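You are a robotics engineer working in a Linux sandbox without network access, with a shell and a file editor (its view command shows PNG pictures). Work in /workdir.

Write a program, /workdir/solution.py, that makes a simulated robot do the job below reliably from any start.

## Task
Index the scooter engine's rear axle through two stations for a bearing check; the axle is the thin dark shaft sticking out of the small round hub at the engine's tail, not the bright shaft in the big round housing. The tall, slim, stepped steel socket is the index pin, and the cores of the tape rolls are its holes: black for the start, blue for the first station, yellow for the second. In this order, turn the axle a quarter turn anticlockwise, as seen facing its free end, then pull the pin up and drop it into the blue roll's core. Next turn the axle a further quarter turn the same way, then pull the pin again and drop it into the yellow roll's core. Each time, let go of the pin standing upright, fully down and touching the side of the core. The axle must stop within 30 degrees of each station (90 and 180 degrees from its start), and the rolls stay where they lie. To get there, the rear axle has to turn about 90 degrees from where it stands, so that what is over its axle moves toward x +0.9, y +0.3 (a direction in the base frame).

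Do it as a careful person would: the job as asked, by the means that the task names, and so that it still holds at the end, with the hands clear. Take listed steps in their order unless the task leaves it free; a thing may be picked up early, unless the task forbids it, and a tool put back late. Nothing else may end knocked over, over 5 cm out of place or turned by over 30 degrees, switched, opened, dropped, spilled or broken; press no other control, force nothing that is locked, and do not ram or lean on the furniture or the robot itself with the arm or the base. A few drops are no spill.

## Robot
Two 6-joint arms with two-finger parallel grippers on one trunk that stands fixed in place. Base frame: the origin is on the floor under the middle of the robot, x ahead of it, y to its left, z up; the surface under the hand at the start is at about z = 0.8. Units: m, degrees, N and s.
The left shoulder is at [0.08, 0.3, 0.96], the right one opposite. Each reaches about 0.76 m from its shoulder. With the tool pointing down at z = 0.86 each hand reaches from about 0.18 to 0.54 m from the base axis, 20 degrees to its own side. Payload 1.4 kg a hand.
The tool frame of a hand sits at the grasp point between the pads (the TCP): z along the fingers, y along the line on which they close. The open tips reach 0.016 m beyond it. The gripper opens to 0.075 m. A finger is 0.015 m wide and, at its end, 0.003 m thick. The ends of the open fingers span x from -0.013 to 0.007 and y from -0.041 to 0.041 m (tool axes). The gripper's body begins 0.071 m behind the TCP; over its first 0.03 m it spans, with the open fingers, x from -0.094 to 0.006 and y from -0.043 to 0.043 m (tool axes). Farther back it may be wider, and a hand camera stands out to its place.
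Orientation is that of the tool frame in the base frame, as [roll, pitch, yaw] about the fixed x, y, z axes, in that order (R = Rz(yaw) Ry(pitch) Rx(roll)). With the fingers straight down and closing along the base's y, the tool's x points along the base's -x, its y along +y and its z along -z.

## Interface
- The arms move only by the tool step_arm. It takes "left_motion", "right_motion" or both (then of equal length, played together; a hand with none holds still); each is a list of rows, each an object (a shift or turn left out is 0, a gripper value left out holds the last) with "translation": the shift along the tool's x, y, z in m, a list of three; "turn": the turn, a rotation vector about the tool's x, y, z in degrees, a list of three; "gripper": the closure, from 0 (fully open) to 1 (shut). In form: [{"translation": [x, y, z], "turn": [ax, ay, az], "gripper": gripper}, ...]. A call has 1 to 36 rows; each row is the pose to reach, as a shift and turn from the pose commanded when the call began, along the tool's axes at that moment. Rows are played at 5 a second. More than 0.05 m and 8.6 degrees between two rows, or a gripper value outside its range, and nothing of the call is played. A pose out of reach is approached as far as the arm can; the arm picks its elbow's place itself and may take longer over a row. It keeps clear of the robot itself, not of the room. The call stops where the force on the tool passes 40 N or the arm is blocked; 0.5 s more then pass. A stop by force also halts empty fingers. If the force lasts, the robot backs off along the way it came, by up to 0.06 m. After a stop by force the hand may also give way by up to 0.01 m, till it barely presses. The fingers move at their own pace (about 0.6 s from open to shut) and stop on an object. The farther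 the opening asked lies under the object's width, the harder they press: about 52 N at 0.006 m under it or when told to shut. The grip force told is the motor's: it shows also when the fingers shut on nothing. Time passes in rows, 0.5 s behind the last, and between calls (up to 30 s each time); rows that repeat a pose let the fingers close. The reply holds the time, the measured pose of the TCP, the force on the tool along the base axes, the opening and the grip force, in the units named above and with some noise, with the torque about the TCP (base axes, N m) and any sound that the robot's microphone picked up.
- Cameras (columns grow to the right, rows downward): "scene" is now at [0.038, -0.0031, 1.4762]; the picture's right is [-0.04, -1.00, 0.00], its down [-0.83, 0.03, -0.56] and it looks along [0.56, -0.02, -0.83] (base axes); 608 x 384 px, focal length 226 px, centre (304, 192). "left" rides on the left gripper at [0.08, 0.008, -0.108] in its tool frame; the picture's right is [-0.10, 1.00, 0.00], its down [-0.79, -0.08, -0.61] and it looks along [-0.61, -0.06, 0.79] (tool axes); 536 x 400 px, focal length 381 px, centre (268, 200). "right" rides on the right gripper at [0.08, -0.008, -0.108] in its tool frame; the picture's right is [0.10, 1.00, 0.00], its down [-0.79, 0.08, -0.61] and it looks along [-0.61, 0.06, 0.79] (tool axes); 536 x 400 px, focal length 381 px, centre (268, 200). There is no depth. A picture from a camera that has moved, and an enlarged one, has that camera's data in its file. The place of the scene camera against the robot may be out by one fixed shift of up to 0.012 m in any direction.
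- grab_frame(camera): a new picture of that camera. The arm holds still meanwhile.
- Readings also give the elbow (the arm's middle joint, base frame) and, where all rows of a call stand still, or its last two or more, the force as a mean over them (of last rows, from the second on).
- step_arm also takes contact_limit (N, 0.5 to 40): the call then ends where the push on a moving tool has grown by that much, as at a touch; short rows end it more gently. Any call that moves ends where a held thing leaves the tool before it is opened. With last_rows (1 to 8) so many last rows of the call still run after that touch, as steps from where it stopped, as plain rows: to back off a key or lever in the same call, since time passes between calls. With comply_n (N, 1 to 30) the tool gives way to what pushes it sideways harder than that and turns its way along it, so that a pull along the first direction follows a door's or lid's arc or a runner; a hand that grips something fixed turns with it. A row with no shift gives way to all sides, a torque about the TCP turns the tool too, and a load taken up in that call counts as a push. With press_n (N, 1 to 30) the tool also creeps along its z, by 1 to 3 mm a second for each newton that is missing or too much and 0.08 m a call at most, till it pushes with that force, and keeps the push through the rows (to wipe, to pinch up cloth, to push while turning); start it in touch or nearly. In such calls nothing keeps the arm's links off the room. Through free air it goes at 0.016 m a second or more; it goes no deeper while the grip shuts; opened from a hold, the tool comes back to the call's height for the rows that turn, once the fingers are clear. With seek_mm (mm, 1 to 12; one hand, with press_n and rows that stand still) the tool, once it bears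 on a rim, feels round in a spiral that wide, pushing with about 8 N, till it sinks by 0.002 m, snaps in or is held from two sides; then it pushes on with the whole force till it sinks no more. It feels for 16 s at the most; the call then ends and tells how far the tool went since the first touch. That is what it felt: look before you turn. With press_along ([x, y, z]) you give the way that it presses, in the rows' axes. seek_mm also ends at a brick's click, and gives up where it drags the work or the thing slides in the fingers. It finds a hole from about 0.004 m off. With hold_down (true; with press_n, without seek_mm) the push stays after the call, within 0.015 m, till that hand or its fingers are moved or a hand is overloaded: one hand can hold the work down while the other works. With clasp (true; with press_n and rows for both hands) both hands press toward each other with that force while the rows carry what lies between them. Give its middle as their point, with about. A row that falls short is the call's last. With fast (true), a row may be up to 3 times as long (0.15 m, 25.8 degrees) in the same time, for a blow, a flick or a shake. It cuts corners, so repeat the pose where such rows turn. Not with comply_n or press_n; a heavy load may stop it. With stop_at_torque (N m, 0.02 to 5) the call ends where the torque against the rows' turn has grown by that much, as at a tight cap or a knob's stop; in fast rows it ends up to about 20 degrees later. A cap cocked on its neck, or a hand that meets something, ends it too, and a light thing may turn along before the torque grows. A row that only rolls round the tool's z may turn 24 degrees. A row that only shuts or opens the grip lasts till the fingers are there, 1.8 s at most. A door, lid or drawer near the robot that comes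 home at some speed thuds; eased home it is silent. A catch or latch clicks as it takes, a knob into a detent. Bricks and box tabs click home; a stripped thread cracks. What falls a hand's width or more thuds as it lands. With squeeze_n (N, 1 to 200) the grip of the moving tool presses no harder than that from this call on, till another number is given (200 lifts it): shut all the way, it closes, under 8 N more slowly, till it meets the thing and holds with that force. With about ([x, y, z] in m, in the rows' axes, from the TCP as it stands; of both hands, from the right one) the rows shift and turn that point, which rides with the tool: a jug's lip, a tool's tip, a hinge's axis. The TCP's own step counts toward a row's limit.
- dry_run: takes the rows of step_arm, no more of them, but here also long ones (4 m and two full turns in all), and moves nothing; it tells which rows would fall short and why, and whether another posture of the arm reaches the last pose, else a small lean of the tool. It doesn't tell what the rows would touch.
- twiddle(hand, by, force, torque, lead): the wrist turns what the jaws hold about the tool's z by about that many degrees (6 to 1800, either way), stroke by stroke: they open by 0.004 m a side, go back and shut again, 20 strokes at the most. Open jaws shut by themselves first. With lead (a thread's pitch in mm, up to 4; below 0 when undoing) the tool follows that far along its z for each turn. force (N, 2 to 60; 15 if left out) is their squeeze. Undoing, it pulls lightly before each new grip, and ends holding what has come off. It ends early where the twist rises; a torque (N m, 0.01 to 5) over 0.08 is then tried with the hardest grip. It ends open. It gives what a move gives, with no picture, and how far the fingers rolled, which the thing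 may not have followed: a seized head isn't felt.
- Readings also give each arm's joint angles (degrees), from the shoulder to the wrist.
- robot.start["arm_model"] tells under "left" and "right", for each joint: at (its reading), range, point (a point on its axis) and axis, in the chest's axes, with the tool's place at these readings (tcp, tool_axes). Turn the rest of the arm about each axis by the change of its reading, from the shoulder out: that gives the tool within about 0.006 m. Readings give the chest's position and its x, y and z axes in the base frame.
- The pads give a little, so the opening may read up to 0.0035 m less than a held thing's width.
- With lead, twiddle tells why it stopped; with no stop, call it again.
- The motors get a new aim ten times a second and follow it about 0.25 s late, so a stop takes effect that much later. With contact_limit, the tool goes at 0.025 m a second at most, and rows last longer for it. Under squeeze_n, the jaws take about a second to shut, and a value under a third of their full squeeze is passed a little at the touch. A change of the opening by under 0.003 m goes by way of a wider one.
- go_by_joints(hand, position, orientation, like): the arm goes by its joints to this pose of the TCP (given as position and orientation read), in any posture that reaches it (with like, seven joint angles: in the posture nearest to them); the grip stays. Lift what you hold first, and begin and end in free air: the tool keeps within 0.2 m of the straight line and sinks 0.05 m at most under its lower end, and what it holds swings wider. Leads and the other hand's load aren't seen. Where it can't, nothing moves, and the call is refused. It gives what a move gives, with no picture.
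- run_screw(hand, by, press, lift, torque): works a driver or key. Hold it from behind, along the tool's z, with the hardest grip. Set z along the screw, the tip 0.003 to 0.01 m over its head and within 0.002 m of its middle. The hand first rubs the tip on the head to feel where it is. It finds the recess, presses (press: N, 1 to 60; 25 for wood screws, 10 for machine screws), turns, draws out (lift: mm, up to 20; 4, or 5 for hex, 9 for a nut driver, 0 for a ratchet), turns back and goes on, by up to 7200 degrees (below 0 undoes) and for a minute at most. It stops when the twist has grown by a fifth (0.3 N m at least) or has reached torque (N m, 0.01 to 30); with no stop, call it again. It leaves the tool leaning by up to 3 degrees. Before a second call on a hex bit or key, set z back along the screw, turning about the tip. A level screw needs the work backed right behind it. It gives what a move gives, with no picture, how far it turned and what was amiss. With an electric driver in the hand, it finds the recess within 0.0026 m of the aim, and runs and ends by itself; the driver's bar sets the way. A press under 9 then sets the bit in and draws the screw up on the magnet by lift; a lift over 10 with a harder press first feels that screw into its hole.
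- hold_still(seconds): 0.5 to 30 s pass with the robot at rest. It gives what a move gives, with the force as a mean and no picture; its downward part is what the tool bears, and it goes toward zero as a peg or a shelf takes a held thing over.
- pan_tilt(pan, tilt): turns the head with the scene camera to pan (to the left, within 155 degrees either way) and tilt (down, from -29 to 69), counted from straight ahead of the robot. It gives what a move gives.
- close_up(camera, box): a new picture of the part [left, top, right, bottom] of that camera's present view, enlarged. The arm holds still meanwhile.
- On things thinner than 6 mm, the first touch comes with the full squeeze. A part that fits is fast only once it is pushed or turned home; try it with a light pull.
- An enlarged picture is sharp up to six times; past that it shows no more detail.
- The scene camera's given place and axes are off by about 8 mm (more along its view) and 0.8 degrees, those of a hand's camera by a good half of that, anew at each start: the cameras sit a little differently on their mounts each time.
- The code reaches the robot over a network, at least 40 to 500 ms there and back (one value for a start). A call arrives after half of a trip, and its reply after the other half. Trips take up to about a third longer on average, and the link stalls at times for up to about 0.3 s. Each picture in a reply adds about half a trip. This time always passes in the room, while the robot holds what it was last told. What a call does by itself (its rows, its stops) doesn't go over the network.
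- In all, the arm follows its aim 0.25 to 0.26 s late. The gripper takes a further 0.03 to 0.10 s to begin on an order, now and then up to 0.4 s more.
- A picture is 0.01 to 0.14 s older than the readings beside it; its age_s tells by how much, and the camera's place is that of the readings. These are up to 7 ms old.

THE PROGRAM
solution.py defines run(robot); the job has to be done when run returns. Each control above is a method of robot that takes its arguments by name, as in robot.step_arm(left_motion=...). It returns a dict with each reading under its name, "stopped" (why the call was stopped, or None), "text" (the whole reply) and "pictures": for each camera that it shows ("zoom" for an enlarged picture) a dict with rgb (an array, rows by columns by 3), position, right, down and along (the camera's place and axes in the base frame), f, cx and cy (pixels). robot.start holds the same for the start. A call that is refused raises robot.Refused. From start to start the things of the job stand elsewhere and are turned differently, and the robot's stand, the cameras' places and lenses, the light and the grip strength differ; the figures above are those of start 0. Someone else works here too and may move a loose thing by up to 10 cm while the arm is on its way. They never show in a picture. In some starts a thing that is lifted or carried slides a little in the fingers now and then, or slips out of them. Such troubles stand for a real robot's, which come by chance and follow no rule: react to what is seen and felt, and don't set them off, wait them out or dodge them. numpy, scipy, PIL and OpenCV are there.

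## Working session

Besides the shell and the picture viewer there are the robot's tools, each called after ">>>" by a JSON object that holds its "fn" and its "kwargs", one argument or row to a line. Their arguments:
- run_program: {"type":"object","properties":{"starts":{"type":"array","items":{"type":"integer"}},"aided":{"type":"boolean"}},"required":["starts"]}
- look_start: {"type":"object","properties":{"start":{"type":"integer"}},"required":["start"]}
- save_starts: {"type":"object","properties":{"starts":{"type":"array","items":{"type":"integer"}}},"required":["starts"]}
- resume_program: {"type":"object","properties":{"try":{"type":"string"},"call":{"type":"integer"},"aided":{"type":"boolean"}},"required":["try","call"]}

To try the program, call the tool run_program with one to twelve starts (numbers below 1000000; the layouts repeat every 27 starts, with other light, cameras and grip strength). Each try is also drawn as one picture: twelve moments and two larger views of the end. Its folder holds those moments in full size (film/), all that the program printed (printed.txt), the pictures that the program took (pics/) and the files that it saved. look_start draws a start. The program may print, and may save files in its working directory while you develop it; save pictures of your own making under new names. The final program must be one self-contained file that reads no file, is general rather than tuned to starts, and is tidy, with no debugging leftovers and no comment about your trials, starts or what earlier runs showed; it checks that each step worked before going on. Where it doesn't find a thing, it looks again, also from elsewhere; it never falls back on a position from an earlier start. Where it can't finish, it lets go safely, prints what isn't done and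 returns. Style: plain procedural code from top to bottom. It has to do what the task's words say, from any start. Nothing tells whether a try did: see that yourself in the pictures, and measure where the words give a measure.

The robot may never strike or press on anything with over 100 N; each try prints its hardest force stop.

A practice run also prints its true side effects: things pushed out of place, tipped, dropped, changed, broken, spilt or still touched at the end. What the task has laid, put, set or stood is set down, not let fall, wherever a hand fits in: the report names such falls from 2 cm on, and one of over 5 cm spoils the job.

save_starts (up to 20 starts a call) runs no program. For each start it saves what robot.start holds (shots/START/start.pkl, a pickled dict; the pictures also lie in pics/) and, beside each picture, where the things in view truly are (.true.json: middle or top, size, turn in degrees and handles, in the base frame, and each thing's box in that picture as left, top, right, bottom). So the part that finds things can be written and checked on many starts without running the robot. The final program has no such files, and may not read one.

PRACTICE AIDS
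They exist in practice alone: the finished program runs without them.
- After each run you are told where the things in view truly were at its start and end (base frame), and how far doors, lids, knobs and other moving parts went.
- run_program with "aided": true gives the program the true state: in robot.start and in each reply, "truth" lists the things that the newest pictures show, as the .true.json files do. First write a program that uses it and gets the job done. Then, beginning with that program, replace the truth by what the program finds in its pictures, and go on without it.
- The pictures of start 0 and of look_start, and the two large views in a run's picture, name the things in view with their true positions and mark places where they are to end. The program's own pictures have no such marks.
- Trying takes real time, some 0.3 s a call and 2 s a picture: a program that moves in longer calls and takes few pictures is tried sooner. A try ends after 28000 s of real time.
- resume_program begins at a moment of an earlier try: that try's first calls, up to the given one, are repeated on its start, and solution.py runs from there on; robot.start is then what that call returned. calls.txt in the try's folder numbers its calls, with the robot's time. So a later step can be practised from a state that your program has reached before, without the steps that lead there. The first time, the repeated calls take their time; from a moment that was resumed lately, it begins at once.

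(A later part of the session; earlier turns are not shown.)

```bash
cd /workdir && ls && cat build.sh && wc -l src/*.py && cat src/10_base.py src/20_fit.py
```

```text
bak
body.py
body_pin.py
build.sh
dbg.py
dev.py
head.py
kin.py
lg.sh
lib0.py
main.py
mont.py
my
pics
plan.py
runs
shots
solution.py
src
start0
t1.py
t10.py
t11.py
t12.py
t13.py
t14.py
t15.py
t16.py
t17.py
t18.py
t19.py
t2.py
t20.py
t21.py
t22.py
t23.py
t24.py
t3.py
t4.py
t5.py
t6.py
t7.py
t8.py
t9.py
tab.py
vis0.py
#!/bin/bash
cd /workdir; cat src/*.py dbg.py head.py body.py > solution.py
   86 src/10_base.py
  149 src/20_fit.py
  111 src/30_arm.py
   60 src/35_travel.py
   71 src/40_cam.py
  102 src/45_head.py
   46 src/50_hub.py
  111 src/55_axle.py
   46 src/60_pin.py
  216 src/65_move.py
  998 total
"""Index a scooter engine's rear axle through two stations, moving the index pin from roll to roll.

The arms are soft and their readings are a few millimetres and degrees off, so the head camera only
says roughly where things are. Each hand then fits a 3-D outline of the thing to its own camera's
picture and moves relative to that. Units: metres, degrees, seconds.
"""
from types import SimpleNamespace

import cv2
import numpy as np
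from scipy import ndimage
from scipy.optimize import least_squares
from scipy.spatial.transform import Rotation

UP = np.array([0.0, 0.0, 1.0])
BENCH = 0.8
GREY, WARM, TINT = (1 / 3, 1 / 3, 1 / 3), (1.3, 0, -0.6), (1.6, 0, -1.6)

# The robot.
SIDE = {"left": 1, "right": -1}
UPPER_ARM, FOREARM, ELBOW_OFFSET, WRIST, TOOL_LENGTH, TOOL_OFFSET = 0.264, 0.245, 0.06, 0.074, 0.1663, 0.044
ELBOW_STRAIGHT = np.degrees(np.arctan2(ELBOW_OFFSET, FOREARM))
JOINT_LOW = np.array([-145, -85, ELBOW_STRAIGHT + 6, -86, 5, -115])
JOINT_HIGH = np.array([145, 115, 172, 86, 175, 115])
DEAD_BAND = np.array([0.2, 0.55, 0.4, 0.4, 0.2, 0.2])
FOLDED, TUCKED, PARKED = (-8, 95, 80, 90, 0), (-30, 118, 80, 90, 0), -30
OPENING, FINGERTIP, PAD = 0.075, 0.0157, 0.01
HEAD_VIEWS = ((0, 48), (-25, 45), (25, 45), (0, 62), (0, 35))
FINGER_OUTLINE = np.array([[-24.2, 0, -8.0], [-5.6, 0, 15.4], [5.2, 0, 15.7],
                           [8.2, 1.1, 12.0], [8.2, 5.9, -14.2], [8.2, 16.4, -39.2]]) / 1000

# The engine's tail: rings on the hub's face as (radius, +1 if brighter outside), and the axle.
HUB_RINGS = ((0.0282, 1), (0.0318, -1), (0.0473, 1), (0.0505, -1))
HUB_RADIUS, HUB_DEPTH = 0.054, 0.025
AXLE_LENGTH, AXLE_RADIUS, AXLE_DIMPLE, AXLE_HEIGHT = 0.0315, 0.008, 0.0027, 0.109
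AXLE_TOP_MOVES = np.array([0.9, 0.3, 0.0])
STROKE, AXLE_TOLERANCE = 30, 10
SPLINES, SPLINE_END, SPLINE_RADII = 18, 0.007, (0.0088, 0.0091, 0.0094)

# The tape rolls. For each: its log colour against the bench, and a mix of colours in which it is dark.
ROLL_RADIUS, ROLL_HEIGHT, CORE_OUTSIDE, CORE_INSIDE = 0.031, 0.019, 0.02055, 0.0172
TAPE_COLOUR = {"black": (-0.49, -0.35, -0.15), "blue": (-0.38, -0.05, 0.55), "yellow": (0.43, 0.46, -0.07)}
TAPE_MIX = {"black": (1.2, 0, -0.4), "blue": (1.2, 0, -0.4), "yellow": (0, -0.5, 1.2)}

# The pin.
PIN_LENGTH, PIN_RADIUS, PIN_STEP, PIN_NECK, PIN_RIM, PIN_BORE = 0.08, 0.0121, 0.0526, 0.01065, 0.0101, 0.0085
PIN_GRIP, CARRY_HEIGHT, CORE_PLAY = 0.0435, 0.038, CORE_INSIDE - PIN_RADIUS


class Trouble(Exception):
    """A step cannot be finished."""


# ---------------------------------------------------------------------------------- geometry

def unit(vector):
    return np.asarray(vector, float) / np.linalg.norm(vector)


def turned(vector):
    """Rotation matrix of a rotation vector in degrees."""
    return Rotation.from_rotvec(vector, degrees=True).as_matrix()


def turn_between(first, second):
    """Rotation vector in degrees that takes the axes first to the axes second."""
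    return Rotation.from_matrix(second @ first.T).as_rotvec(degrees=True)


def across(axis):
    """Two unit vectors that are square to the axis and to each other."""
    first = unit(np.cross(axis, UP if abs(axis[2]) < 0.8 else [1.0, 0, 0]))
    return first, np.cross(axis, first)


def leaned(axis, lean):
    """The axis, leaned sideways by two small angles in radians."""
    first, second = across(axis)
    return unit(axis + lean[0] * first + lean[1] * second)


def flat(vector, axis=UP):
    """The part of a vector that is square to the axis."""
    return vector - (vector @ axis) * axis


# ---------------------------------------------------------------------------------- fitting outlines
# An outline is an array of edge samples. Each has its place, its direction, the way to its bright
# side, and the mix of colours in which that side is the bright one.

def project(pic, points):
    offset = points - pic["position"]
    depth = offset @ pic["along"]
    return np.stack([pic["cx"] + pic["f"] * (offset @ pic["right"]) / depth,
                     pic["cy"] + pic["f"] * (offset @ pic["down"]) / depth], -1)


def edges(points, directions, bright, mix):
    return np.stack(np.broadcast_arrays(points, directions, bright, mix), 1)


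def ring(centre, axis, radius, sign, count, mix):
    first, second = across(axis)
    angle = np.arange(count)[:, None] * 2 * np.pi / count
    out = np.cos(angle) * first + np.sin(angle) * second
    return edges(centre + radius * out, np.cross(axis, out), sign * out, mix)


def arc(pic, centre, axis, radius, sign, middle, half, count, mix):
    """Part of a ring, reaching half degrees either way from its middle; 0 is the side toward the camera."""
    near = unit(flat(pic["position"] - centre, axis))
    angle = np.radians(middle + np.linspace(-half, half, count))[:, None]
    out = np.cos(angle) * near + np.sin(angle) * np.cross(axis, near)
    return edges(centre + radius * out, np.cross(axis, out), sign * out, mix)


def segment(start, end, bright, count, mix):
    return edges(start + (np.arange(count)[:, None] + 0.5) / count * (end - start), unit(end - start), bright, mix)


def sides(pic, centre, axis, radius, low, high, count, mix):
    """The two straight edges of a dark cylinder as the camera sees them."""
    sight = flat(pic["position"] - centre, axis)
    share = radius / np.linalg.norm(sight)
    parts = []
    for side in (-1, 1):
        out = share * unit(sight) + side * np.sqrt(1 - share ** 2) * np.cross(axis, unit(sight))
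        parts.append(segment(centre + radius * out + low * axis, centre + radius * out + high * axis, out, count, mix))
    return np.concatenate(parts)


def shifted(outline, shift):
    """An outline moved by a shift, or copies of it moved by each of several."""
    return outline + shift[..., None, None, :] * [[1], [0], [0], [0]]


def in_picture(pic, outline):
    """The pixels of an outline, and its normals toward the bright side."""
    points, direction, bright, _ = np.moveaxis(outline, -2, 0)
    at = project(pic, points)
    along = project(pic, points + 1e-4 * direction) - at
    normal = along[..., ::-1] * [1, -1] / np.linalg.norm(along, axis=-1, keepdims=True)
    return at, normal * np.sign((normal * (project(pic, points + 1e-4 * bright) - at)).sum(-1, keepdims=True))


def channel(pic, mix):
    """A mix of the colours on a log scale, so that edges count alike in any light."""
    if "log" not in pic:
        pic["log"] = np.log(cv2.GaussianBlur(pic["rgb"].astype(np.float32), (0, 0), 0.8) + 12)
    return pic["log"] @ np.float32(mix)


def by_colour(pic, outline):
    """Each image that an outline needs, with the samples that show in it."""
    return [(channel(pic, mix), (outline[:, 3] == mix).all(1)) for mix in np.unique(outline[:, 3], axis=0)]


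def sample(image, at):
    return ndimage.map_coordinates(image, [at[..., 1] - 0.5, at[..., 0] - 0.5], order=1, mode="nearest")


def edge_directions(image, blur):
    """The image's gradient, cut to about unit length wherever there is a clear edge."""
    down, right = np.gradient(cv2.GaussianBlur(image, (0, 0), blur))
    size = np.hypot(right, down) + 0.03
    return right / size, down / size


def sweep(pic, outline, shifts, blur=0.6):
    """How well an outline lies on the picture's edges at each of many shifts."""
    scores = np.zeros(len(shifts))
    for image, part in by_colour(pic, outline):
        at, normal = in_picture(pic, shifted(outline[part], shifts))
        right, down = (np.pad(each[1:-1, 1:-1], 1) for each in edge_directions(image, blur))
        scores += (sample(right, at) * normal[..., 0] + sample(down, at) * normal[..., 1]).sum(1)
    return scores / len(outline)


def search(pic, outline, spread, depths=(0.0,), blur=1.2):
    """Slide an outline over the picture by up to spread pixels; return the best score and its shift."""
    size = 2 * spread + 1
    layers = [(*(np.pad(each, size) for each in edge_directions(image, blur)), part) for image, part in by_colour(pic, outline)]
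    middle = outline[:, 0].mean(0)
    best_score, best_shift = -1.0, np.zeros(3)
    for depth in depths:
        shift = depth * unit(middle - pic["position"])
        at, normal = in_picture(pic, shifted(outline, shift))
        votes = np.zeros((size, size), np.float32)
        for right, down, part in layers:
            for (u, v), (nu, nv) in zip(np.floor(at[part]).astype(int) + size - spread, normal[part]):
                if 0 <= u <= right.shape[1] - size and 0 <= v <= right.shape[0] - size:
                    votes += nu * right[v:v + size, u:u + size] + nv * down[v:v + size, u:u + size]
        v, u = np.unravel_index(votes.argmax(), votes.shape)
        if votes[v, u] / len(at) > best_score:
            pixel = (middle + shift - pic["position"]) @ pic["along"] / pic["f"]
            best_score = votes[v, u] / len(at)
            best_shift = shift + pixel * ((u - spread) * pic["right"] + (v - spread) * pic["down"])
    return best_score, best_shift


def snap(pic, outline, reach):
    """For each sample the steepest rising edge within reach pixels, its normal, and whether there is one."""
    at, normal = in_picture(pic, outline)
    steps = np.arange(-reach - 0.5, reach + 0.6, 0.25)
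    profile = np.zeros((len(at), len(steps)))
    for image, part in by_colour(pic, outline):
        profile[part] = sample(image, at[part, None] + steps[:, None] * normal[part, None])
    slope = profile[:, 4:] - profile[:, :-4]
    peak = slope.argmax(1)
    inner = np.clip(peak, 2, slope.shape[1] - 3)
    low, top, high = (slope[np.arange(len(at)), inner + k] for k in (-2, 0, 2))
    fine = 0.25 * np.clip((high - low) / np.maximum(2 * top - low - high, 1e-6), -1, 1)
    inside = ((at > 2) & (at < np.array(pic["rgb"].shape[1::-1]) - 2)).all(1)
    return at + (steps[2:-2][inner] + fine)[:, None] * normal, normal, inside & (peak == inner) & (top > 0.03)


def fit(pic, model, loose, reaches=(4, 2.5, 2)):
    """Fit the parameters of model(x), which start at 0 and may stray by about loose, to the edges.

    Returns them with the share of the outline that lies on an edge.
    """
    loose = np.array(loose, float)
    x = np.zeros(len(loose))
    for reach in reaches:
        edge, normal, found = snap(pic, model(x * loose), reach)

        def misfit(x):
            off = ((project(pic, model(x * loose)[:, 0]) - edge) * normal).sum(1)[found] / (0.25 * reach)
            return np.r_[np.sign(off) * np.sqrt(np.log1p(off ** 2)), 0.5 * x]

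        result = least_squares(misfit, x, ftol=1e-4)
        x = result.x
    return x * loose, (np.abs(result.fun[:found.sum()]) < 1.3).sum() / len(found)
```

```bash
cd /workdir && cat src/30_arm.py src/35_travel.py
```

```text
# ---------------------------------------------------------------------------------- the arms
# A pose is (place, axes) of a tool. Joint angles are six numbers, from the shoulder to the wrist.

def shoulder(hand):
    return np.array([0.06, 0.3 * SIDE[hand], 0.9602])


def links(hand, q):
    """The shoulder, elbow and two wrist points, the last wrist joint's axis, and the tool's pose."""
    side = SIDE[hand]
    axes = turned([0, 0, -side * q[0]])
    points = [shoulder(hand) + 0.02 * axes[:, 0]]
    for angle, link in zip(q[1:4], ([0, 0, UPPER_ARM], [-ELBOW_OFFSET, 0, FOREARM], [0, 0, WRIST])):
        axes = axes @ turned([0, angle, 0])
        points.append(points[-1] + axes @ link)
    tool = axes @ turned([-side * (q[4] - 90), 0, 0]) @ turned([0, 0, -side * q[5]])
    return points, -axes[:, 0], (points[-1] + tool @ [TOOL_OFFSET, 0, TOOL_LENGTH], tool)


def pose_of(hand, q):
    return links(hand, q)[2]


def joints_for(hand, pose):
    """The joint angles of a pose with the elbow up. Beyond reach, those of the arm at full stretch."""
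    place, axes = pose
    side = SIDE[hand]
    reach = place - axes @ [TOOL_OFFSET, 0, TOOL_LENGTH] - shoulder(hand)
    out = unit(flat(reach))
    hinge = np.cross(UP, out)
    last = unit(flat(axes[:, 2], hinge))
    wrist = reach - 0.02 * out - WRIST * last
    forearm = np.hypot(FOREARM, ELBOW_OFFSET)
    stretch = (wrist @ wrist - UPPER_ARM ** 2 - forearm ** 2) / (2 * UPPER_ARM * forearm)
    bend = max(np.arccos(np.clip(stretch, -1, 1)), np.radians(JOINT_LOW[2] - ELBOW_STRAIGHT))
    lift = np.arctan2(wrist @ out, wrist[2]) - np.arctan2(forearm * np.sin(bend), UPPER_ARM + forearm * np.cos(bend))
    elbow = bend + np.radians(ELBOW_STRAIGHT)
    pitch = (np.arctan2(last @ out, last[2]) - lift - elbow + np.pi) % (2 * np.pi) - np.pi
    unrolled = np.cross(hinge, last)
    roll = np.arctan2(axes[:, 0] @ np.cross(axes[:, 2], unrolled), axes[:, 0] @ unrolled)
    return np.degrees([-side * np.arctan2(out[1], out[0]), lift, elbow, pitch,
                       np.pi / 2 + side * np.arcsin(axes[:, 2] @ hinge), -side * roll])


def measured(bot, hand):
    axes = Rotation.from_euler("xyz", bot.reading[hand + "_orientation"], degrees=True).as_matrix()
    return np.array(bot.reading[hand + "_position"], float), axes


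def finger_gap(bot, hand):
    return bot.reading[hand + "_finger_gap"]


def play(bot, hand, poses, closures=None, **options):
    """Move through poses, one a row. Returns False if the arm was stopped or fell short."""
    for first in range(0, len(poses), 36):
        place, axes = bot.aim[hand]
        rows = [{"translation": (axes.T @ (to - place)).tolist(), "turn": (axes.T @ turn_between(axes, to_axes)).tolist()}
                for to, to_axes in poses[first:first + 36]]
        for row, closure in zip(rows, [] if closures is None else closures[first:]):
            row["gripper"] = float(closure)
        bot.reading = bot.robot.step_arm(**{hand + "_motion": rows}, **options)
        for change in np.diff([joints_for(hand, pose) for pose in [bot.aim[hand]] + poses[first:first + 36]], axis=0):
            bot.slack[hand] = np.clip(bot.slack[hand] + change, -DEAD_BAND, DEAD_BAND)
        if bot.reading["stopped"] or "out of reach" in bot.reading["text"]:
            LOG('STOP', bot.reading["stopped"], [l for l in bot.reading["text"].split("\n") if 'reach' in l])
            bot.aim[hand], bot.slack[hand] = measured(bot, hand), np.zeros(6)
            return False
        bot.aim[hand] = poses[first + len(rows) - 1]
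    return True


def straight(start, end, step=0.02, turn=5.0):
    """Poses on the straight line from start to end."""
    shift, swing = end[0] - start[0], turn_between(start[1], end[1])
    count = int(max(np.linalg.norm(shift) / step, np.linalg.norm(swing) / turn)) + 1
    return [(start[0] + shift * share, turned(swing * share) @ start[1]) for share in np.arange(1, count + 1) / count]


def set_fingers(bot, hand, *gaps, **options):
    """Bring the fingers to each of these openings in turn."""
    return play(bot, hand, [bot.aim[hand]] * len(gaps), [1 - gap / OPENING for gap in gaps], **options)


def nudge(bot, hand, target, step=0.01):
    """One move toward a target reading. Each joint that has to move is led across its friction."""
    now = joints_for(hand, measured(bot, hand))
    wanted = joints_for(hand, target) - now
    across_friction = 0.85 * (np.sign(wanted) * DEAD_BAND - bot.slack[hand]) * (np.abs(wanted) > 0.06)
    lead = np.clip(joints_for(hand, bot.aim[hand]) - now + across_friction, -4 * DEAD_BAND, 4 * DEAD_BAND)
    ok = play(bot, hand, straight(bot.aim[hand], pose_of(hand, np.clip(now + wanted + lead, JOINT_LOW, JOINT_HIGH)), step))
    LOG('        nudge', wanted.round(2), 'lead', lead.round(2), 'left', (now + wanted - joints_for(hand, measured(bot, hand))).round(2), mm(target[0] - measured(bot, hand)[0]))
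    return ok


def settle(bot, hand, target, tolerance=0.001, tries=6, step=0.01):
    """Bring the reading to the target pose. Returns False if the arm was stopped."""
    for _ in range(tries):
        place, axes = measured(bot, hand)
        if np.linalg.norm(target[0] - place) < tolerance and np.linalg.norm(turn_between(axes, target[1])) < 700 * tolerance:
            break
        if not nudge(bot, hand, target, step):
            return False
    return True


def slacken(bot, hand):
    """Aim at where the tool is, so that the arm stops pushing."""
    return play(bot, hand, straight(bot.aim[hand], measured(bot, hand)))


def pointing_down(azimuth, tilt):
    """Tool axes with the fingers down and tilted outward, for an arm that points to this azimuth."""
    return turned(azimuth * UP) @ turned([0, 180 - tilt, 0])


def azimuth_of(hand, point):
    out = point - shoulder(hand)
    return np.degrees(np.arctan2(out[1], out[0]))


def room(hand, poses):
    """How much room the joints have at these poses, and the arm over the bench; in degrees of the elbow."""
    angles = np.array([joints_for(hand, pose) for pose in poses])
    short = max(np.linalg.norm(pose_of(hand, q)[0] - pose[0]) for q, pose in zip(angles, poses))
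    height = min(point[2] for q in angles for point in links(hand, q)[0]) - BENCH
    to_stops = np.minimum(angles - JOINT_LOW, JOINT_HIGH - angles) * [1, 1, 1, 2, 2, 3]
    return min(to_stops.min(), 700 * (height - 0.045)) - 1000 * short


def by_joints(hand, start, end):
    """Poses on the way that turns all joints evenly from start to end."""
    first, last = joints_for(hand, start), joints_for(hand, end)
    for count in range(2, 200):
        poses = [pose_of(hand, q) for q in np.linspace(first, last, count)]
        if all(len(straight(one, other, 0.035, 7)) == 1 for one, other in zip(poses, poses[1:])):
            break
    return poses[1:]


def drawn_in(hand, pose, posture):
    """The arm in this posture, in the upright plane that it has at the pose."""
    return pose_of(hand, np.r_[joints_for(hand, pose)[0], posture])


def travel(bot, hand, *poses):
    """Go through free air, past these poses."""
    way = [row for start, end in zip((bot.aim[hand],) + poses, poses) for row in by_joints(hand, start, end)]
    if not play(bot, hand, way):
        raise Trouble(f"the {hand} arm was stopped on its way")


def park(bot, hand):
    """Tuck an arm away, clear of the other arm and of the head camera's view."""
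    now, parked = bot.aim[hand], pose_of(hand, np.r_[PARKED, TUCKED])
    if np.linalg.norm(now[0] - parked[0]) > 0.02:
        travel(bot, hand, drawn_in(hand, now, FOLDED), drawn_in(hand, now, TUCKED), parked)


def reach_out(bot, hand, pose):
    travel(bot, hand, drawn_in(hand, pose, TUCKED), drawn_in(hand, pose, FOLDED), pose)


def withdraw(bot, hand):
    """Take a hand out of its work by the way noted for it, and park the arm."""
    for pose in bot.way_back[hand]:
        play(bot, hand, straight(bot.aim[hand], pose))
    bot.way_back[hand] = []
    park(bot, hand)
```

```bash
cd /workdir && cat src/40_cam.py src/45_head.py
```

```text
# ---------------------------------------------------------------------------------- the hand cameras

def hand_picture(bot, hand, around=None, radius=0.0):
    """A picture of a hand camera, with its place corrected; enlarged to a ball of space if one is given."""
    if around is None:
        pic = dict(bot.robot.grab_frame(camera=hand)["pictures"][hand])
    else:
        pic = enlarged(bot, hand, hand_view(bot, hand), around, radius)
    pic["position"] = pic["position"] - measured(bot, hand)[1] @ bot.camera_shift[hand]
    return pic


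def hand_view(bot, hand):
    """Where a hand camera is now, without taking a picture."""
    first = bot.robot.start["pictures"][hand]
    (place, axes), (first_place, first_axes) = measured(bot, hand), bot.first_pose[hand]
    swing = axes @ first_axes.T
    return dict(first, position=place + swing @ (first["position"] - first_place) - axes @ bot.camera_shift[hand],
                **{name: swing @ first[name] for name in ("right", "down", "along")})


def enlarged(bot, camera, view, around, radius):
    """A close-up that just holds a ball of space, or several balls."""
    size, around = np.array(view["rgb"].shape[1::-1]), np.reshape(around, (-1, 3))
    margin = (np.multiply(radius, view["f"]) / ((around - view["position"]) @ view["along"]))[:, None]
    low, high = (project(view, around) - margin).min(0), (project(view, around) + margin).max(0)
    half = np.clip(((high - low) / size).max(), 1 / 6, 1) * size / 2
    middle = np.clip((low + high) / 2, half, size - half)
    box = np.r_[middle - half, middle + half].round().astype(int).tolist()
    return dict(bot.robot.close_up(camera=camera, box=box)["pictures"]["zoom"])


def finger_outline(pose, gap):
    place, axes = pose
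    parts = []
    for side in (-1, 1):
        corners = place + ((FINGER_OUTLINE + [0, gap / 2, 0]) * [1, side, 1]) @ axes.T
        outward = side * axes[:, 1]
        for k, (bright, count) in enumerate(((-outward, 12), (-outward, 4), (axes[:, 2], 2), (outward, 10), (outward, 10))):
            parts.append(segment(corners[k], corners[k + 1], bright, count, WARM))
    return np.concatenate(parts)


def fit_fingers(pic, pose):
    """How far the open fingers appear from where they should (tool axes), and how well they fit."""
    place, axes = pose
    _, shift = search(pic, finger_outline(pose, OPENING), 30, np.arange(-0.02, 0.0201, 0.002))
    x, quality = fit(pic, lambda x: finger_outline((place + shift + x[:3], turned(x[3:]) @ axes), OPENING),
                     [0.005] * 3 + [0.3] * 3)
    return axes.T @ (shift + x[:3]), quality


def calibrate(bot, hand):
    """Find how a hand camera sits on its mount, from where its own open fingers appear."""
    over_bench = -25 * SIDE[hand]
    for tilt in (None, 0, -10, 10):
        if bot.camera_quality[hand] > 0.8:
            return
        if tilt is None:
            pic, pose = bot.robot.start["pictures"][hand], bot.first_pose[hand]
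        else:
            place = shoulder(hand) + turned(over_bench * UP) @ [0.27 + 0.003 * tilt, 0, 0]
            reach_out(bot, hand, (place, pointing_down(over_bench, tilt)))
            pic, pose = bot.robot.grab_frame(camera=hand)["pictures"][hand], measured(bot, hand)
            park(bot, hand)
        shift, quality = fit_fingers(pic, pose)
        DBG('calib', hand, tilt, mm(shift), quality)
        if quality > bot.camera_quality[hand]:
            bot.camera_shift[hand], bot.camera_quality[hand] = shift, quality


# ---------------------------------------------------------------------------------- the head camera

def bench_places(height, step=0.005):
    """A grid over the part of the bench that the arms can reach."""
    return np.stack(np.meshgrid(np.arange(0.2, 0.9, step), np.arange(-0.55, 0.55, step), BENCH + height), -1).reshape(-1, 3)


def best_places(places, scores, count):
    """The places with the highest scores, no two of them close together."""
    chosen = []
    for _ in range(count):
        chosen.append(places[scores.argmax()])
        scores = np.where(np.linalg.norm(places - chosen[-1], axis=1) < 0.05, -np.inf, scores)
    return chosen


def at_height(pic, point, height):
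    """Where the line of sight through a point passes that height over the bench."""
    sight = point - pic["position"]
    return pic["position"] + sight * (BENCH + height - pic["position"][2]) / sight[2]


def colours(pic, points):
    at = project(pic, points)
    return np.stack([sample(channel(pic, weights), at) for weights in np.eye(3)], -1)


def colour_misfit(pic, tops, colour):
    """How much rolls with their tops at these places would differ from tape of that colour on bare bench."""
    tape, around = (colours(pic, tops[:, None] + ring(np.zeros(3), UP, radius, 1, 12, GREY)[:, 0]) for radius in (0.026, 0.05))
    bench = np.median(around, axis=(0, 1))
    return (np.percentile(np.linalg.norm(tape - bench - TAPE_COLOUR[colour], axis=-1), 45, axis=1)
            + 0.5 * np.median(np.linalg.norm(around - bench, axis=-1), axis=1))


def roll_silhouette(pic, top, normal, mix):
    return np.concatenate([arc(pic, top, normal, ROLL_RADIUS, 1, 180, 90, 24, mix),
                           arc(pic, top - ROLL_HEIGHT * normal, normal, ROLL_RADIUS, 1, 0, 70, 16, mix)])


def roll_outline(pic, top, normal, colour):
    mix = TAPE_MIX[colour]
    return np.concatenate([roll_silhouette(pic, top, normal, mix),
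                           ring(top, normal, CORE_OUTSIDE, -1, 48, mix), ring(top, normal, CORE_INSIDE, 1, 48, mix)])


def spot_roll(bot, view, colour):
    """The middle of a roll's top as the head camera sees it, or None."""
    tops = bench_places(ROLL_HEIGHT)
    middle = tops.mean(0)
    scores = sweep(view, roll_silhouette(view, middle, UP, np.negative(TAPE_COLOUR[colour])), tops - middle)
    for top in best_places(tops, scores - colour_misfit(view, tops, colour), 8):
        pic = enlarged(bot, "scene", view, top, 0.06)
        score, shift = search(pic, roll_outline(pic, top, UP, colour), 50, (-0.02, 0.0, 0.02))
        misfit = {name: colour_misfit(pic, (top + shift)[None], name)[0] for name in TAPE_COLOUR}
        DBG('spot', colour, top, score, np.round(list(misfit.values()), 2))
        if score > 0.38 and misfit[colour] == min(misfit.values()) < 0.5:
            return at_height(pic, top + shift, ROLL_HEIGHT)
    return None


def tail_outline(pic, centre, axis, mix):
    """The edges of the hub and the axle against the bench, seen from aslant."""
    return np.concatenate([arc(pic, centre, axis, HUB_RADIUS, 1, 180, 90, 24, mix),
                           sides(pic, centre, axis, HUB_RADIUS, -HUB_DEPTH, 0.0, 4, mix),
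                           sides(pic, centre, axis, AXLE_RADIUS, 0.01, AXLE_LENGTH, 5, mix)])


def spot_hub(bot, view):
    """The middle of the hub's face and the axle's direction as the head camera sees them, or None."""
    axis = unit(np.cross(UP, AXLE_TOP_MOVES))
    places = bench_places(AXLE_HEIGHT)
    middle = places.mean(0)
    scores = sweep(view, tail_outline(view, middle, axis, WARM), places - middle)
    for centre in best_places(places, scores, 8):
        pic = enlarged(bot, "scene", view, centre, 0.08)

        def outline(centre, axis):
            return np.concatenate([hub_outline(centre, axis), tail_outline(pic, centre, axis, GREY)])

        score, shift, guess = max((search(pic, outline(centre, guess), 50, np.arange(-0.06, 0.07, 0.02)) + (guess,)
                                   for guess in turned(np.arange(-21, 22, 7)[:, None] * UP) @ axis), key=lambda found: found[0])
        x, quality = fit(pic, lambda x: outline(centre + shift + x[:3], leaned(guess, x[3:])), [0.01] * 3 + [0.05] * 2)
        DBG('spot hub', centre, score, quality)
        if score > 0.27 and quality > 0.33:
            by_size = centre + shift + x[:3]
            by_height = at_height(pic, by_size, AXLE_HEIGHT)
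            return by_height + flat(by_size - by_height) / 2, unit(flat(leaned(guess, x[3:])))
    return None


def look_for(bot, name, spot, *arguments):
    """Look for a thing with the head, in other directions too if it is not found."""
    for pan, tilt in HEAD_VIEWS:
        if np.abs(np.subtract(bot.reading["head pan, tilt"], (pan, tilt))).max() > 2:
            bot.reading = bot.robot.pan_tilt(pan=pan, tilt=tilt)
        found = spot(bot, bot.robot.grab_frame(camera="scene")["pictures"]["scene"], *arguments)
        if found is not None:
            return found
    raise Trouble(f"{name} was not found")
```

```bash
cd /workdir && cat src/60_pin.py src/65_move.py; cat dbg.py head.py body_pin.py
```

```text
# ---------------------------------------------------------------------------------- seeing the pin and the rolls

def fit_roll(pic, colour, top, normal, spread):
    """The middle of a roll's top and its upward direction in a hand's picture; None if not seen."""
    pixels = int(spread * pic["f"] / np.linalg.norm(top - pic["position"])) + 2
    depths = np.linspace(-1, 1, 9) * min(spread, 0.03)
    score, shift = search(pic, roll_outline(pic, top, normal, colour), pixels, depths, 1.5)
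    x, quality = fit(pic, lambda x: roll_outline(pic, top + shift + x[:3], leaned(normal, x[3:]), colour),
                     [0.005] * 3 + [0.05] * 2, (6, 3, 2))
    top, normal = top + shift + x[:3], leaned(normal, x[3:])
    tape, core = (np.median(colours(pic, arc(pic, top, normal, radius, 1, 0, 130, 24, GREY)[:, 0]), axis=0) for radius in (0.026, 0.019))
    seen = min(TAPE_COLOUR, key=lambda name: abs((tape - core - TAPE_COLOUR[name]) @ TINT))
    DBG('roll', colour, score, quality, mm(top), np.degrees(normal[:2]).round(1), 'tape', (tape - core).round(2), seen)
    return (top, normal) if score > 0.3 and quality > 0.4 and seen == colour else None


def pin_outline(pic, foot, axis):
    """The pin's edges above the roll. Its side mirrors the bench, while its step and its top mirror the grey ceiling."""
    top = foot + PIN_LENGTH * axis
    return np.concatenate([sides(pic, foot, axis, PIN_RADIUS, ROLL_HEIGHT, PIN_STEP - 0.004, 16, WARM),
                           sides(pic, foot, axis, PIN_RADIUS, ROLL_HEIGHT, PIN_STEP - 0.012, 8, np.negative(TINT)),
                           arc(pic, foot + PIN_STEP * axis, axis, PIN_RADIUS, 1, 0, 80, 20, TINT),
                           arc(pic, foot + (PIN_STEP + 0.0009) * axis, axis, PIN_NECK, -1, 0, 70, 16, TINT),
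                           arc(pic, top - 0.0007 * axis, axis, PIN_NECK, 1, 0, 75, 12, TINT),
                           arc(pic, top, axis, PIN_BORE, 1, 0, 65, 14, GREY),
                           arc(pic, top, axis, PIN_RIM, 1, 180, 45, 14, WARM)])


def standing_outline(pic, foot, axis):
    return np.concatenate([pin_outline(pic, foot, axis), sides(pic, foot, axis, PIN_NECK, PIN_STEP + 0.004, PIN_LENGTH - 0.003, 12, WARM)])


def lifted_outline(pic, foot, axis):
    return np.concatenate([pin_outline(pic, foot, axis), sides(pic, foot, axis, PIN_RADIUS, 0.002, ROLL_HEIGHT, 8, WARM),
                           arc(pic, foot + 0.0005 * axis, axis, PIN_RADIUS, 1, 0, 75, 20, WARM)])


def fit_pin(pic, outline, foot, axis, way, low, high, aside):
    """The foot of a pin that may be shifted from low to high along one way and a little aside, and how well it fits."""
    ways = np.array([way, unit(np.cross(axis, pic["position"] - foot))])
    shifts = np.stack(np.meshgrid(np.arange(low, high, 0.0004), np.arange(-aside, aside + 1e-6, 0.0004)), -1).reshape(-1, 2)
    scores = sweep(pic, outline(pic, foot, axis), shifts @ ways, 1.5) - 5 * np.minimum(np.abs(shifts[:, 0]), 0.004)
    foot = foot + shifts[scores.argmax()] @ ways
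    x, quality = fit(pic, lambda x: outline(pic, foot + x @ ways, axis), [0.001, 0.001], (4, 2.5, 2))
    DBG('pin', outline.__name__, scores.max(), quality, mm(foot + x @ ways), np.degrees(axis[:2]).round(1))
    return foot + x @ ways, quality
# ---------------------------------------------------------------------------------- moving the pin
# A move's state: the hand and its tilt, and the roll that it is at (colour, top, normal).

def pin_grip(move, point, normal):
    """The tool's pose with its pads round this point of an upright pin."""
    axes = turned(np.degrees(np.cross(UP, normal))) @ pointing_down(azimuth_of(move.hand, point), move.tilt)
    return point - PAD * axes[:, 2], axes


def stand_off(move, top, back, rise):
    """The tool's pose behind and above the grip on a pin in this roll."""
    place, axes = pin_grip(move, top + (PIN_GRIP - ROLL_HEIGHT + rise) * UP, UP)
    return place - back * unit(flat(axes[:, 2])), axes


def room_at(move, top):
    return room(move.hand, [stand_off(move, top, 0, rise) for rise in (0, CARRY_HEIGHT)])


def plan_move(bot, here, there):
    """The hand and tilt that reach both places with enough room, as near to the usual tilt as can be."""
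    moves = [SimpleNamespace(hand=hand, tilt=tilt) for tilt in (20, 25, 15, 30, 10, 35) for hand in bot.free_hands]
    return max(moves, key=lambda move: min(room_at(move, here), room_at(move, there), 38))


def find_roll(bot, move, colour, top):
    """Find a roll with the hand's camera: from where the hand is, or else from farther back."""
    for spread in (0.04, 0.08, 0.12):
        roll = fit_roll(hand_picture(bot, move.hand), colour, top, move.normal, spread)
        if roll is not None:
            move.colour, (move.top, move.normal) = colour, roll
            return
        place, axes = bot.aim[move.hand]
        play(bot, move.hand, straight((place, axes), (place - 0.035 * unit(flat(axes[:, 2])), axes), 0.015))
    raise Trouble(f"the hand did not find the {colour} roll")


def look_closely(bot, move, foot):
    """A close-up of the roll and of a pin with its foot about here. Updates where the roll is."""
    for _ in range(2):
        pic = hand_picture(bot, move.hand, [move.top - ROLL_HEIGHT / 2 * UP, foot + PIN_LENGTH * UP], [0.04, 0.022])
        roll = fit_roll(pic, move.colour, move.top, move.normal, 0.014)
        if roll is not None:
            move.top, move.normal = roll
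            return pic
    raise Trouble(f"the {move.colour} roll is not where it was")


def see_standing(bot, move):
    """The foot of the pin that stands in the roll."""
    pic = look_closely(bot, move, move.top - ROLL_HEIGHT * UP)
    near = unit(flat(pic["position"] - move.top, move.normal))
    foot, quality = fit_pin(pic, standing_outline, move.top - ROLL_HEIGHT * move.normal, move.normal, near, -0.0064, 0.0065, 0.0064)
    if quality < 0.36:
        raise Trouble(f"the pin does not stand in the {move.colour} roll")
    report(bot, move, (foot, move.normal), 'stands')
    return foot


def note_hold(bot, hand, foot, axis):
    """Note how the pin sits in the tool's axes. The fingers keep it midway between them."""
    place, axes = measured(bot, hand)
    bot.hold[hand] = (foot - place) @ axes * [1, 0, 1], unit(axis @ axes * [1, 0, 1])


def held_pin(bot, hand):
    """The foot and axis of the pin in the fingers."""
    if finger_gap(bot, hand) < PIN_NECK:
        raise Trouble("the pin has slipped out of the fingers")
    place, axes = measured(bot, hand)
    return place + axes @ bot.hold[hand][0], axes @ bot.hold[hand][1]


def see_held(bot, move):
    """Look at the roll, and at whether the pin has slid. Returns the foot's height and its way out of the core's middle."""
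    foot, axis = held_pin(bot, move.hand)
    pic = look_closely(bot, move, foot)
    outline = lifted_outline if (foot - move.top) @ move.normal > -0.002 else pin_outline
    slide = 0.016 if finger_gap(bot, move.hand) > PIN_RADIUS + PIN_NECK - 0.001 else 0.036
    foot, _ = fit_pin(pic, outline, foot, axis, axis, -slide, 0.004, 0.0016)
    note_hold(bot, move.hand, foot, axis)
    report(bot, move, (foot, axis), 'held')
    return (foot - move.top) @ move.normal + ROLL_HEIGHT, np.linalg.norm(flat(foot - move.top, move.normal))


def hold_at(bot, move, top, height, aside=0.0):
    """The tool's pose with the held pin upright over a roll, its foot at this height and so far aside."""
    foot, axis = held_pin(bot, move.hand)
    place, axes = measured(bot, move.hand)
    swing = turned((azimuth_of(move.hand, top) - azimuth_of(move.hand, foot)) * move.normal)
    swing = turned(np.degrees(np.cross(swing @ axis, move.normal))) @ swing
    return top + (height - ROLL_HEIGHT) * move.normal + swing @ (place - foot + aside * axes[:, 1]), swing @ axes


def close_on_pin(bot, hand, foot, axis):
    set_fingers(bot, hand, 0.04, 0.032, 0.028, 0, 0, 0, 0, 0)
    st(bot, hand, 'closed')
    if abs(finger_gap(bot, hand) - 2 * PIN_RADIUS) > 0.005:
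        raise Trouble("the fingers did not get hold of the pin")
    note_hold(bot, hand, foot, axis)


def open_from_pin(bot, hand):
    slacken(bot, hand)
    set_fingers(bot, hand, *np.linspace(0.02, 0.032, 8), 0.045, OPENING)
    bot.hold[hand] = None
    st(bot, hand, 'open')


def pull_pin(bot, move):
    """Grip the standing pin and pull it up."""
    hand = move.hand
    for _ in range(5):
        foot = see_standing(bot, move)
        grip = pin_grip(move, foot + PIN_GRIP * move.normal, move.normal)
        if (np.abs((grip[0] - measured(bot, hand)[0]) @ grip[1]) < [0.003, 0.0015, 0.003]).all():
            break
        if not settle(bot, hand, grip, 0.0015, 2):
            raise Trouble("the hand met something at the pin")
    close_on_pin(bot, hand, see_standing(bot, move) if _ == 4 else foot, move.normal)
    for _ in range(4):
        settle(bot, hand, hold_at(bot, move, move.top, CARRY_HEIGHT), 0.003, 2)
        if see_held(bot, move)[0] > CARRY_HEIGHT - 0.005:
            return
    raise Trouble("the pin did not come up")


def carry_pin(bot, move, colour, top):
    """Carry the pin, low over the bench, to over the roll that lies about here."""
    hand = move.hand
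    (place, axes), (aim, aim_axes) = measured(bot, hand), bot.aim[hand]
    to, to_axes = hold_at(bot, move, top - 0.001 * move.tilt * unit(flat(top - shoulder(hand))), CARRY_HEIGHT)
    swing = to_axes @ axes.T
    arrived = play(bot, hand, straight(bot.aim[hand], (to + swing @ (aim - place), swing @ aim_axes), 0.012))
    st(bot, hand, 'carried')
    held_pin(bot, hand)
    if not arrived:
        raise Trouble("the arm was stopped while it carried the pin")
    find_roll(bot, move, colour, top)
    settle(bot, hand, hold_at(bot, move, move.top, CARRY_HEIGHT - 0.003), 0.003, 2)


def set_down(bot, move):
    """Lower the pin into the core, bring it to the side just over the bench, and go on down till it stands."""
    pushes = 0
    for step in range(24):
        height, off = see_held(bot, move)
        if height < 0.001 * max(pushes, 1):
            st(bot, move.hand, 'down')
            return
        if height > ROLL_HEIGHT - 0.002 and off > 0.003:
            goal = np.clip(height - 0.004, 0.026, 0.032), 0.0
        elif height > 0.006:
            goal = max(height - 0.008, 0.0035), np.interp(height, (0.012, 0.028), (CORE_PLAY / 2, 0.0))
        elif off < CORE_PLAY - 0.001 and step < 16:
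            goal = 0.003, CORE_PLAY
        else:
            goal, pushes = (height - 0.003, CORE_PLAY), pushes + 1
        nudge(bot, move.hand, hold_at(bot, move, move.top, *goal))
    raise Trouble("the pin did not go down into the core")


def take_up_play(bot, move):
    """Close the last of the play between the standing pin and the core's side.

    A finger on the pin would only tip it, so a fingertip eases the roll against it by that little.
    """
    hand = move.hand

    def beside_roll(height):
        _, axes = pin_grip(move, move.top, move.normal)
        return move.top + (height - ROLL_HEIGHT) * move.normal - FINGERTIP * axes[:, 2] - 0.003 * side * axes[:, 1], axes

    side = np.sign((see_standing(bot, move) - move.top) @ pin_grip(move, move.top, move.normal)[1][:, 1])
    settle(bot, hand, beside_roll(0.028), 0.0015, 3)
    see_standing(bot, move)
    for _ in range(4):
        if not settle(bot, hand, beside_roll(0.01), 0.002, 3):
            raise Trouble(f"the hand met something at the {move.colour} roll")
        off = flat(see_standing(bot, move) - move.top, move.normal)
        place, axes = measured(bot, hand)
        toward = side * axes[:, 1]
        play_left = max(np.sqrt(max(CORE_PLAY ** 2 - off @ off + (off @ toward) ** 2, 0)) - off @ toward, 0)
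        gap = max(2 * (ROLL_RADIUS + (move.top - place) @ toward - play_left - 0.0015), 2 * ROLL_RADIUS)
        DBG('play', mm(play_left), 'gap', mm(gap), 'clear', mm(OPENING / 2 - ROLL_RADIUS - (move.top - place) @ toward), 'tip', mm((place + FINGERTIP * axes[:, 2] - move.top) @ move.normal + ROLL_HEIGHT))
        set_fingers(bot, hand, *np.linspace(OPENING - 0.003, min(gap, OPENING - 0.003), 16))
        set_fingers(bot, hand, OPENING, OPENING)
        st(bot, hand, 'pushed')
        if np.linalg.norm(flat(see_standing(bot, move) - move.top, move.normal)) > CORE_PLAY - 0.0001:
            hand_picture(bot, hand, move.top + CORE_INSIDE * toward, 0.01)
            return
    raise Trouble("the pin does not touch the core's side")


def move_pin(bot, source, target):
    here = look_for(bot, f"the {source} roll", spot_roll, source)
    there = look_for(bot, f"the {target} roll", spot_roll, target)
    move = plan_move(bot, here, there)
    hand, move.normal = move.hand, UP
    DBG('move', hand, move.tilt, room_at(move, here), room_at(move, there))
    calibrate(bot, hand)
    reach_out(bot, hand, stand_off(move, here, 0.055, 0.07))
    st(bot, hand, 'hover')
    find_roll(bot, move, source, here)
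    there = there + move.top - here
    settle(bot, hand, stand_off(move, move.top, 0.03, 0.035), 0.003, 1)
    bot.way_back[hand] = [stand_off(move, move.top, 0.03, 0.07)]
    pull_pin(bot, move)
    carry_pin(bot, move, target, there)
    bot.way_back[hand] = [stand_off(move, move.top, 0.03, 0.07)]
    set_down(bot, move)
    open_from_pin(bot, hand)
    take_up_play(bot, move)
    withdraw(bot, hand)



import warnings, json, sys
warnings.simplefilter('ignore')
np.set_printoptions(precision=4,suppress=True,linewidth=220)
def LOG(*a):
    if 'dev' in sys.modules: print(*a)
    else:
        with open('log.txt','a') as f: print(*a,file=f)
def DBG(*a): LOG('   ',*[np.round(x,3) if isinstance(x,(float,np.floating)) else x for x in a])
def truth(r,name): return [t for t in r.get('truth',[]) if t['name']==name]
def mm(v): return np.round(np.array(v)*1000,1)
def st(bot,h,tag):
    r=bot.reading; p,R=measured(bot,h); t=truth(r,'rear axle'); k=truth(r,'deep socket')
    LOG(f'{tag:8s} t',r['time'],r['stopped'],'ANG',t[0]['now'] if t else None,'off',mm(R.T@(p-bot.aim[h][0])),np.round(R.T@turn_between(bot.aim[h][1],R),1),'F',r[h+'_ft_force'],'gap',r[h+'_finger_gap'],r[h+'_finger_force'],*([k[0]['centre'],k[0].get('tilt'),[x['centre'][:2] for x in truth(r,'insulating tape')]] if k else []))
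def setup(robot):
    bot=SimpleNamespace(robot=robot,reading=robot.start,axle_turn=0.0,camera_shift={h:np.zeros(3) for h in SIDE},camera_quality={h:0 for h in SIDE},way_back={h:[] for h in SIDE},slack={h:np.zeros(6) for h in SIDE},free_hands=list(SIDE),hold={h:None for h in SIDE})
    bot.aim={h:measured(bot,h) for h in SIDE}; bot.first_pose=dict(bot.aim)
    return bot
def report(bot,move,pin,tag):
    n=move.normal; y=unit(flat(measured(bot,move.hand)[1][:,1],n)); W=np.array([np.cross(y,n),y,n])
    LOG(f'{tag:8s} t',bot.reading['time'],'FOOT',mm(W@(pin[0]-move.top+ROLL_HEIGHT*n)),'lean',np.degrees(W[:2]@pin[1]).round(2),'rim',mm(np.linalg.norm(flat(pin[0]+ROLL_HEIGHT*pin[1]-move.top,n))),*(['hold',mm(bot.hold[move.hand][0]),np.degrees(bot.hold[move.hand][1][:2]).round(1)] if tag=='held' else []))
def run(robot):
    bot=setup(robot)
    try:
        for h in SIDE: park(bot,h)
        hub=look_for(bot,'axle',spot_hub); bot.free_hands=[hand for hand in SIDE if (bot.first_pose[hand][0] - hub[0]) @ hub[1] > -0.03]
        move_pin(bot,'black','blue'); move_pin(bot,'blue','yellow')
        st(bot,'left','end')
    except Trouble as t:
        print('TROUBLE',t); LOG('TROUBLE',t); robot.grab_frame(camera='scene'); robot.grab_frame(camera='left'); robot.grab_frame(camera='right')
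```

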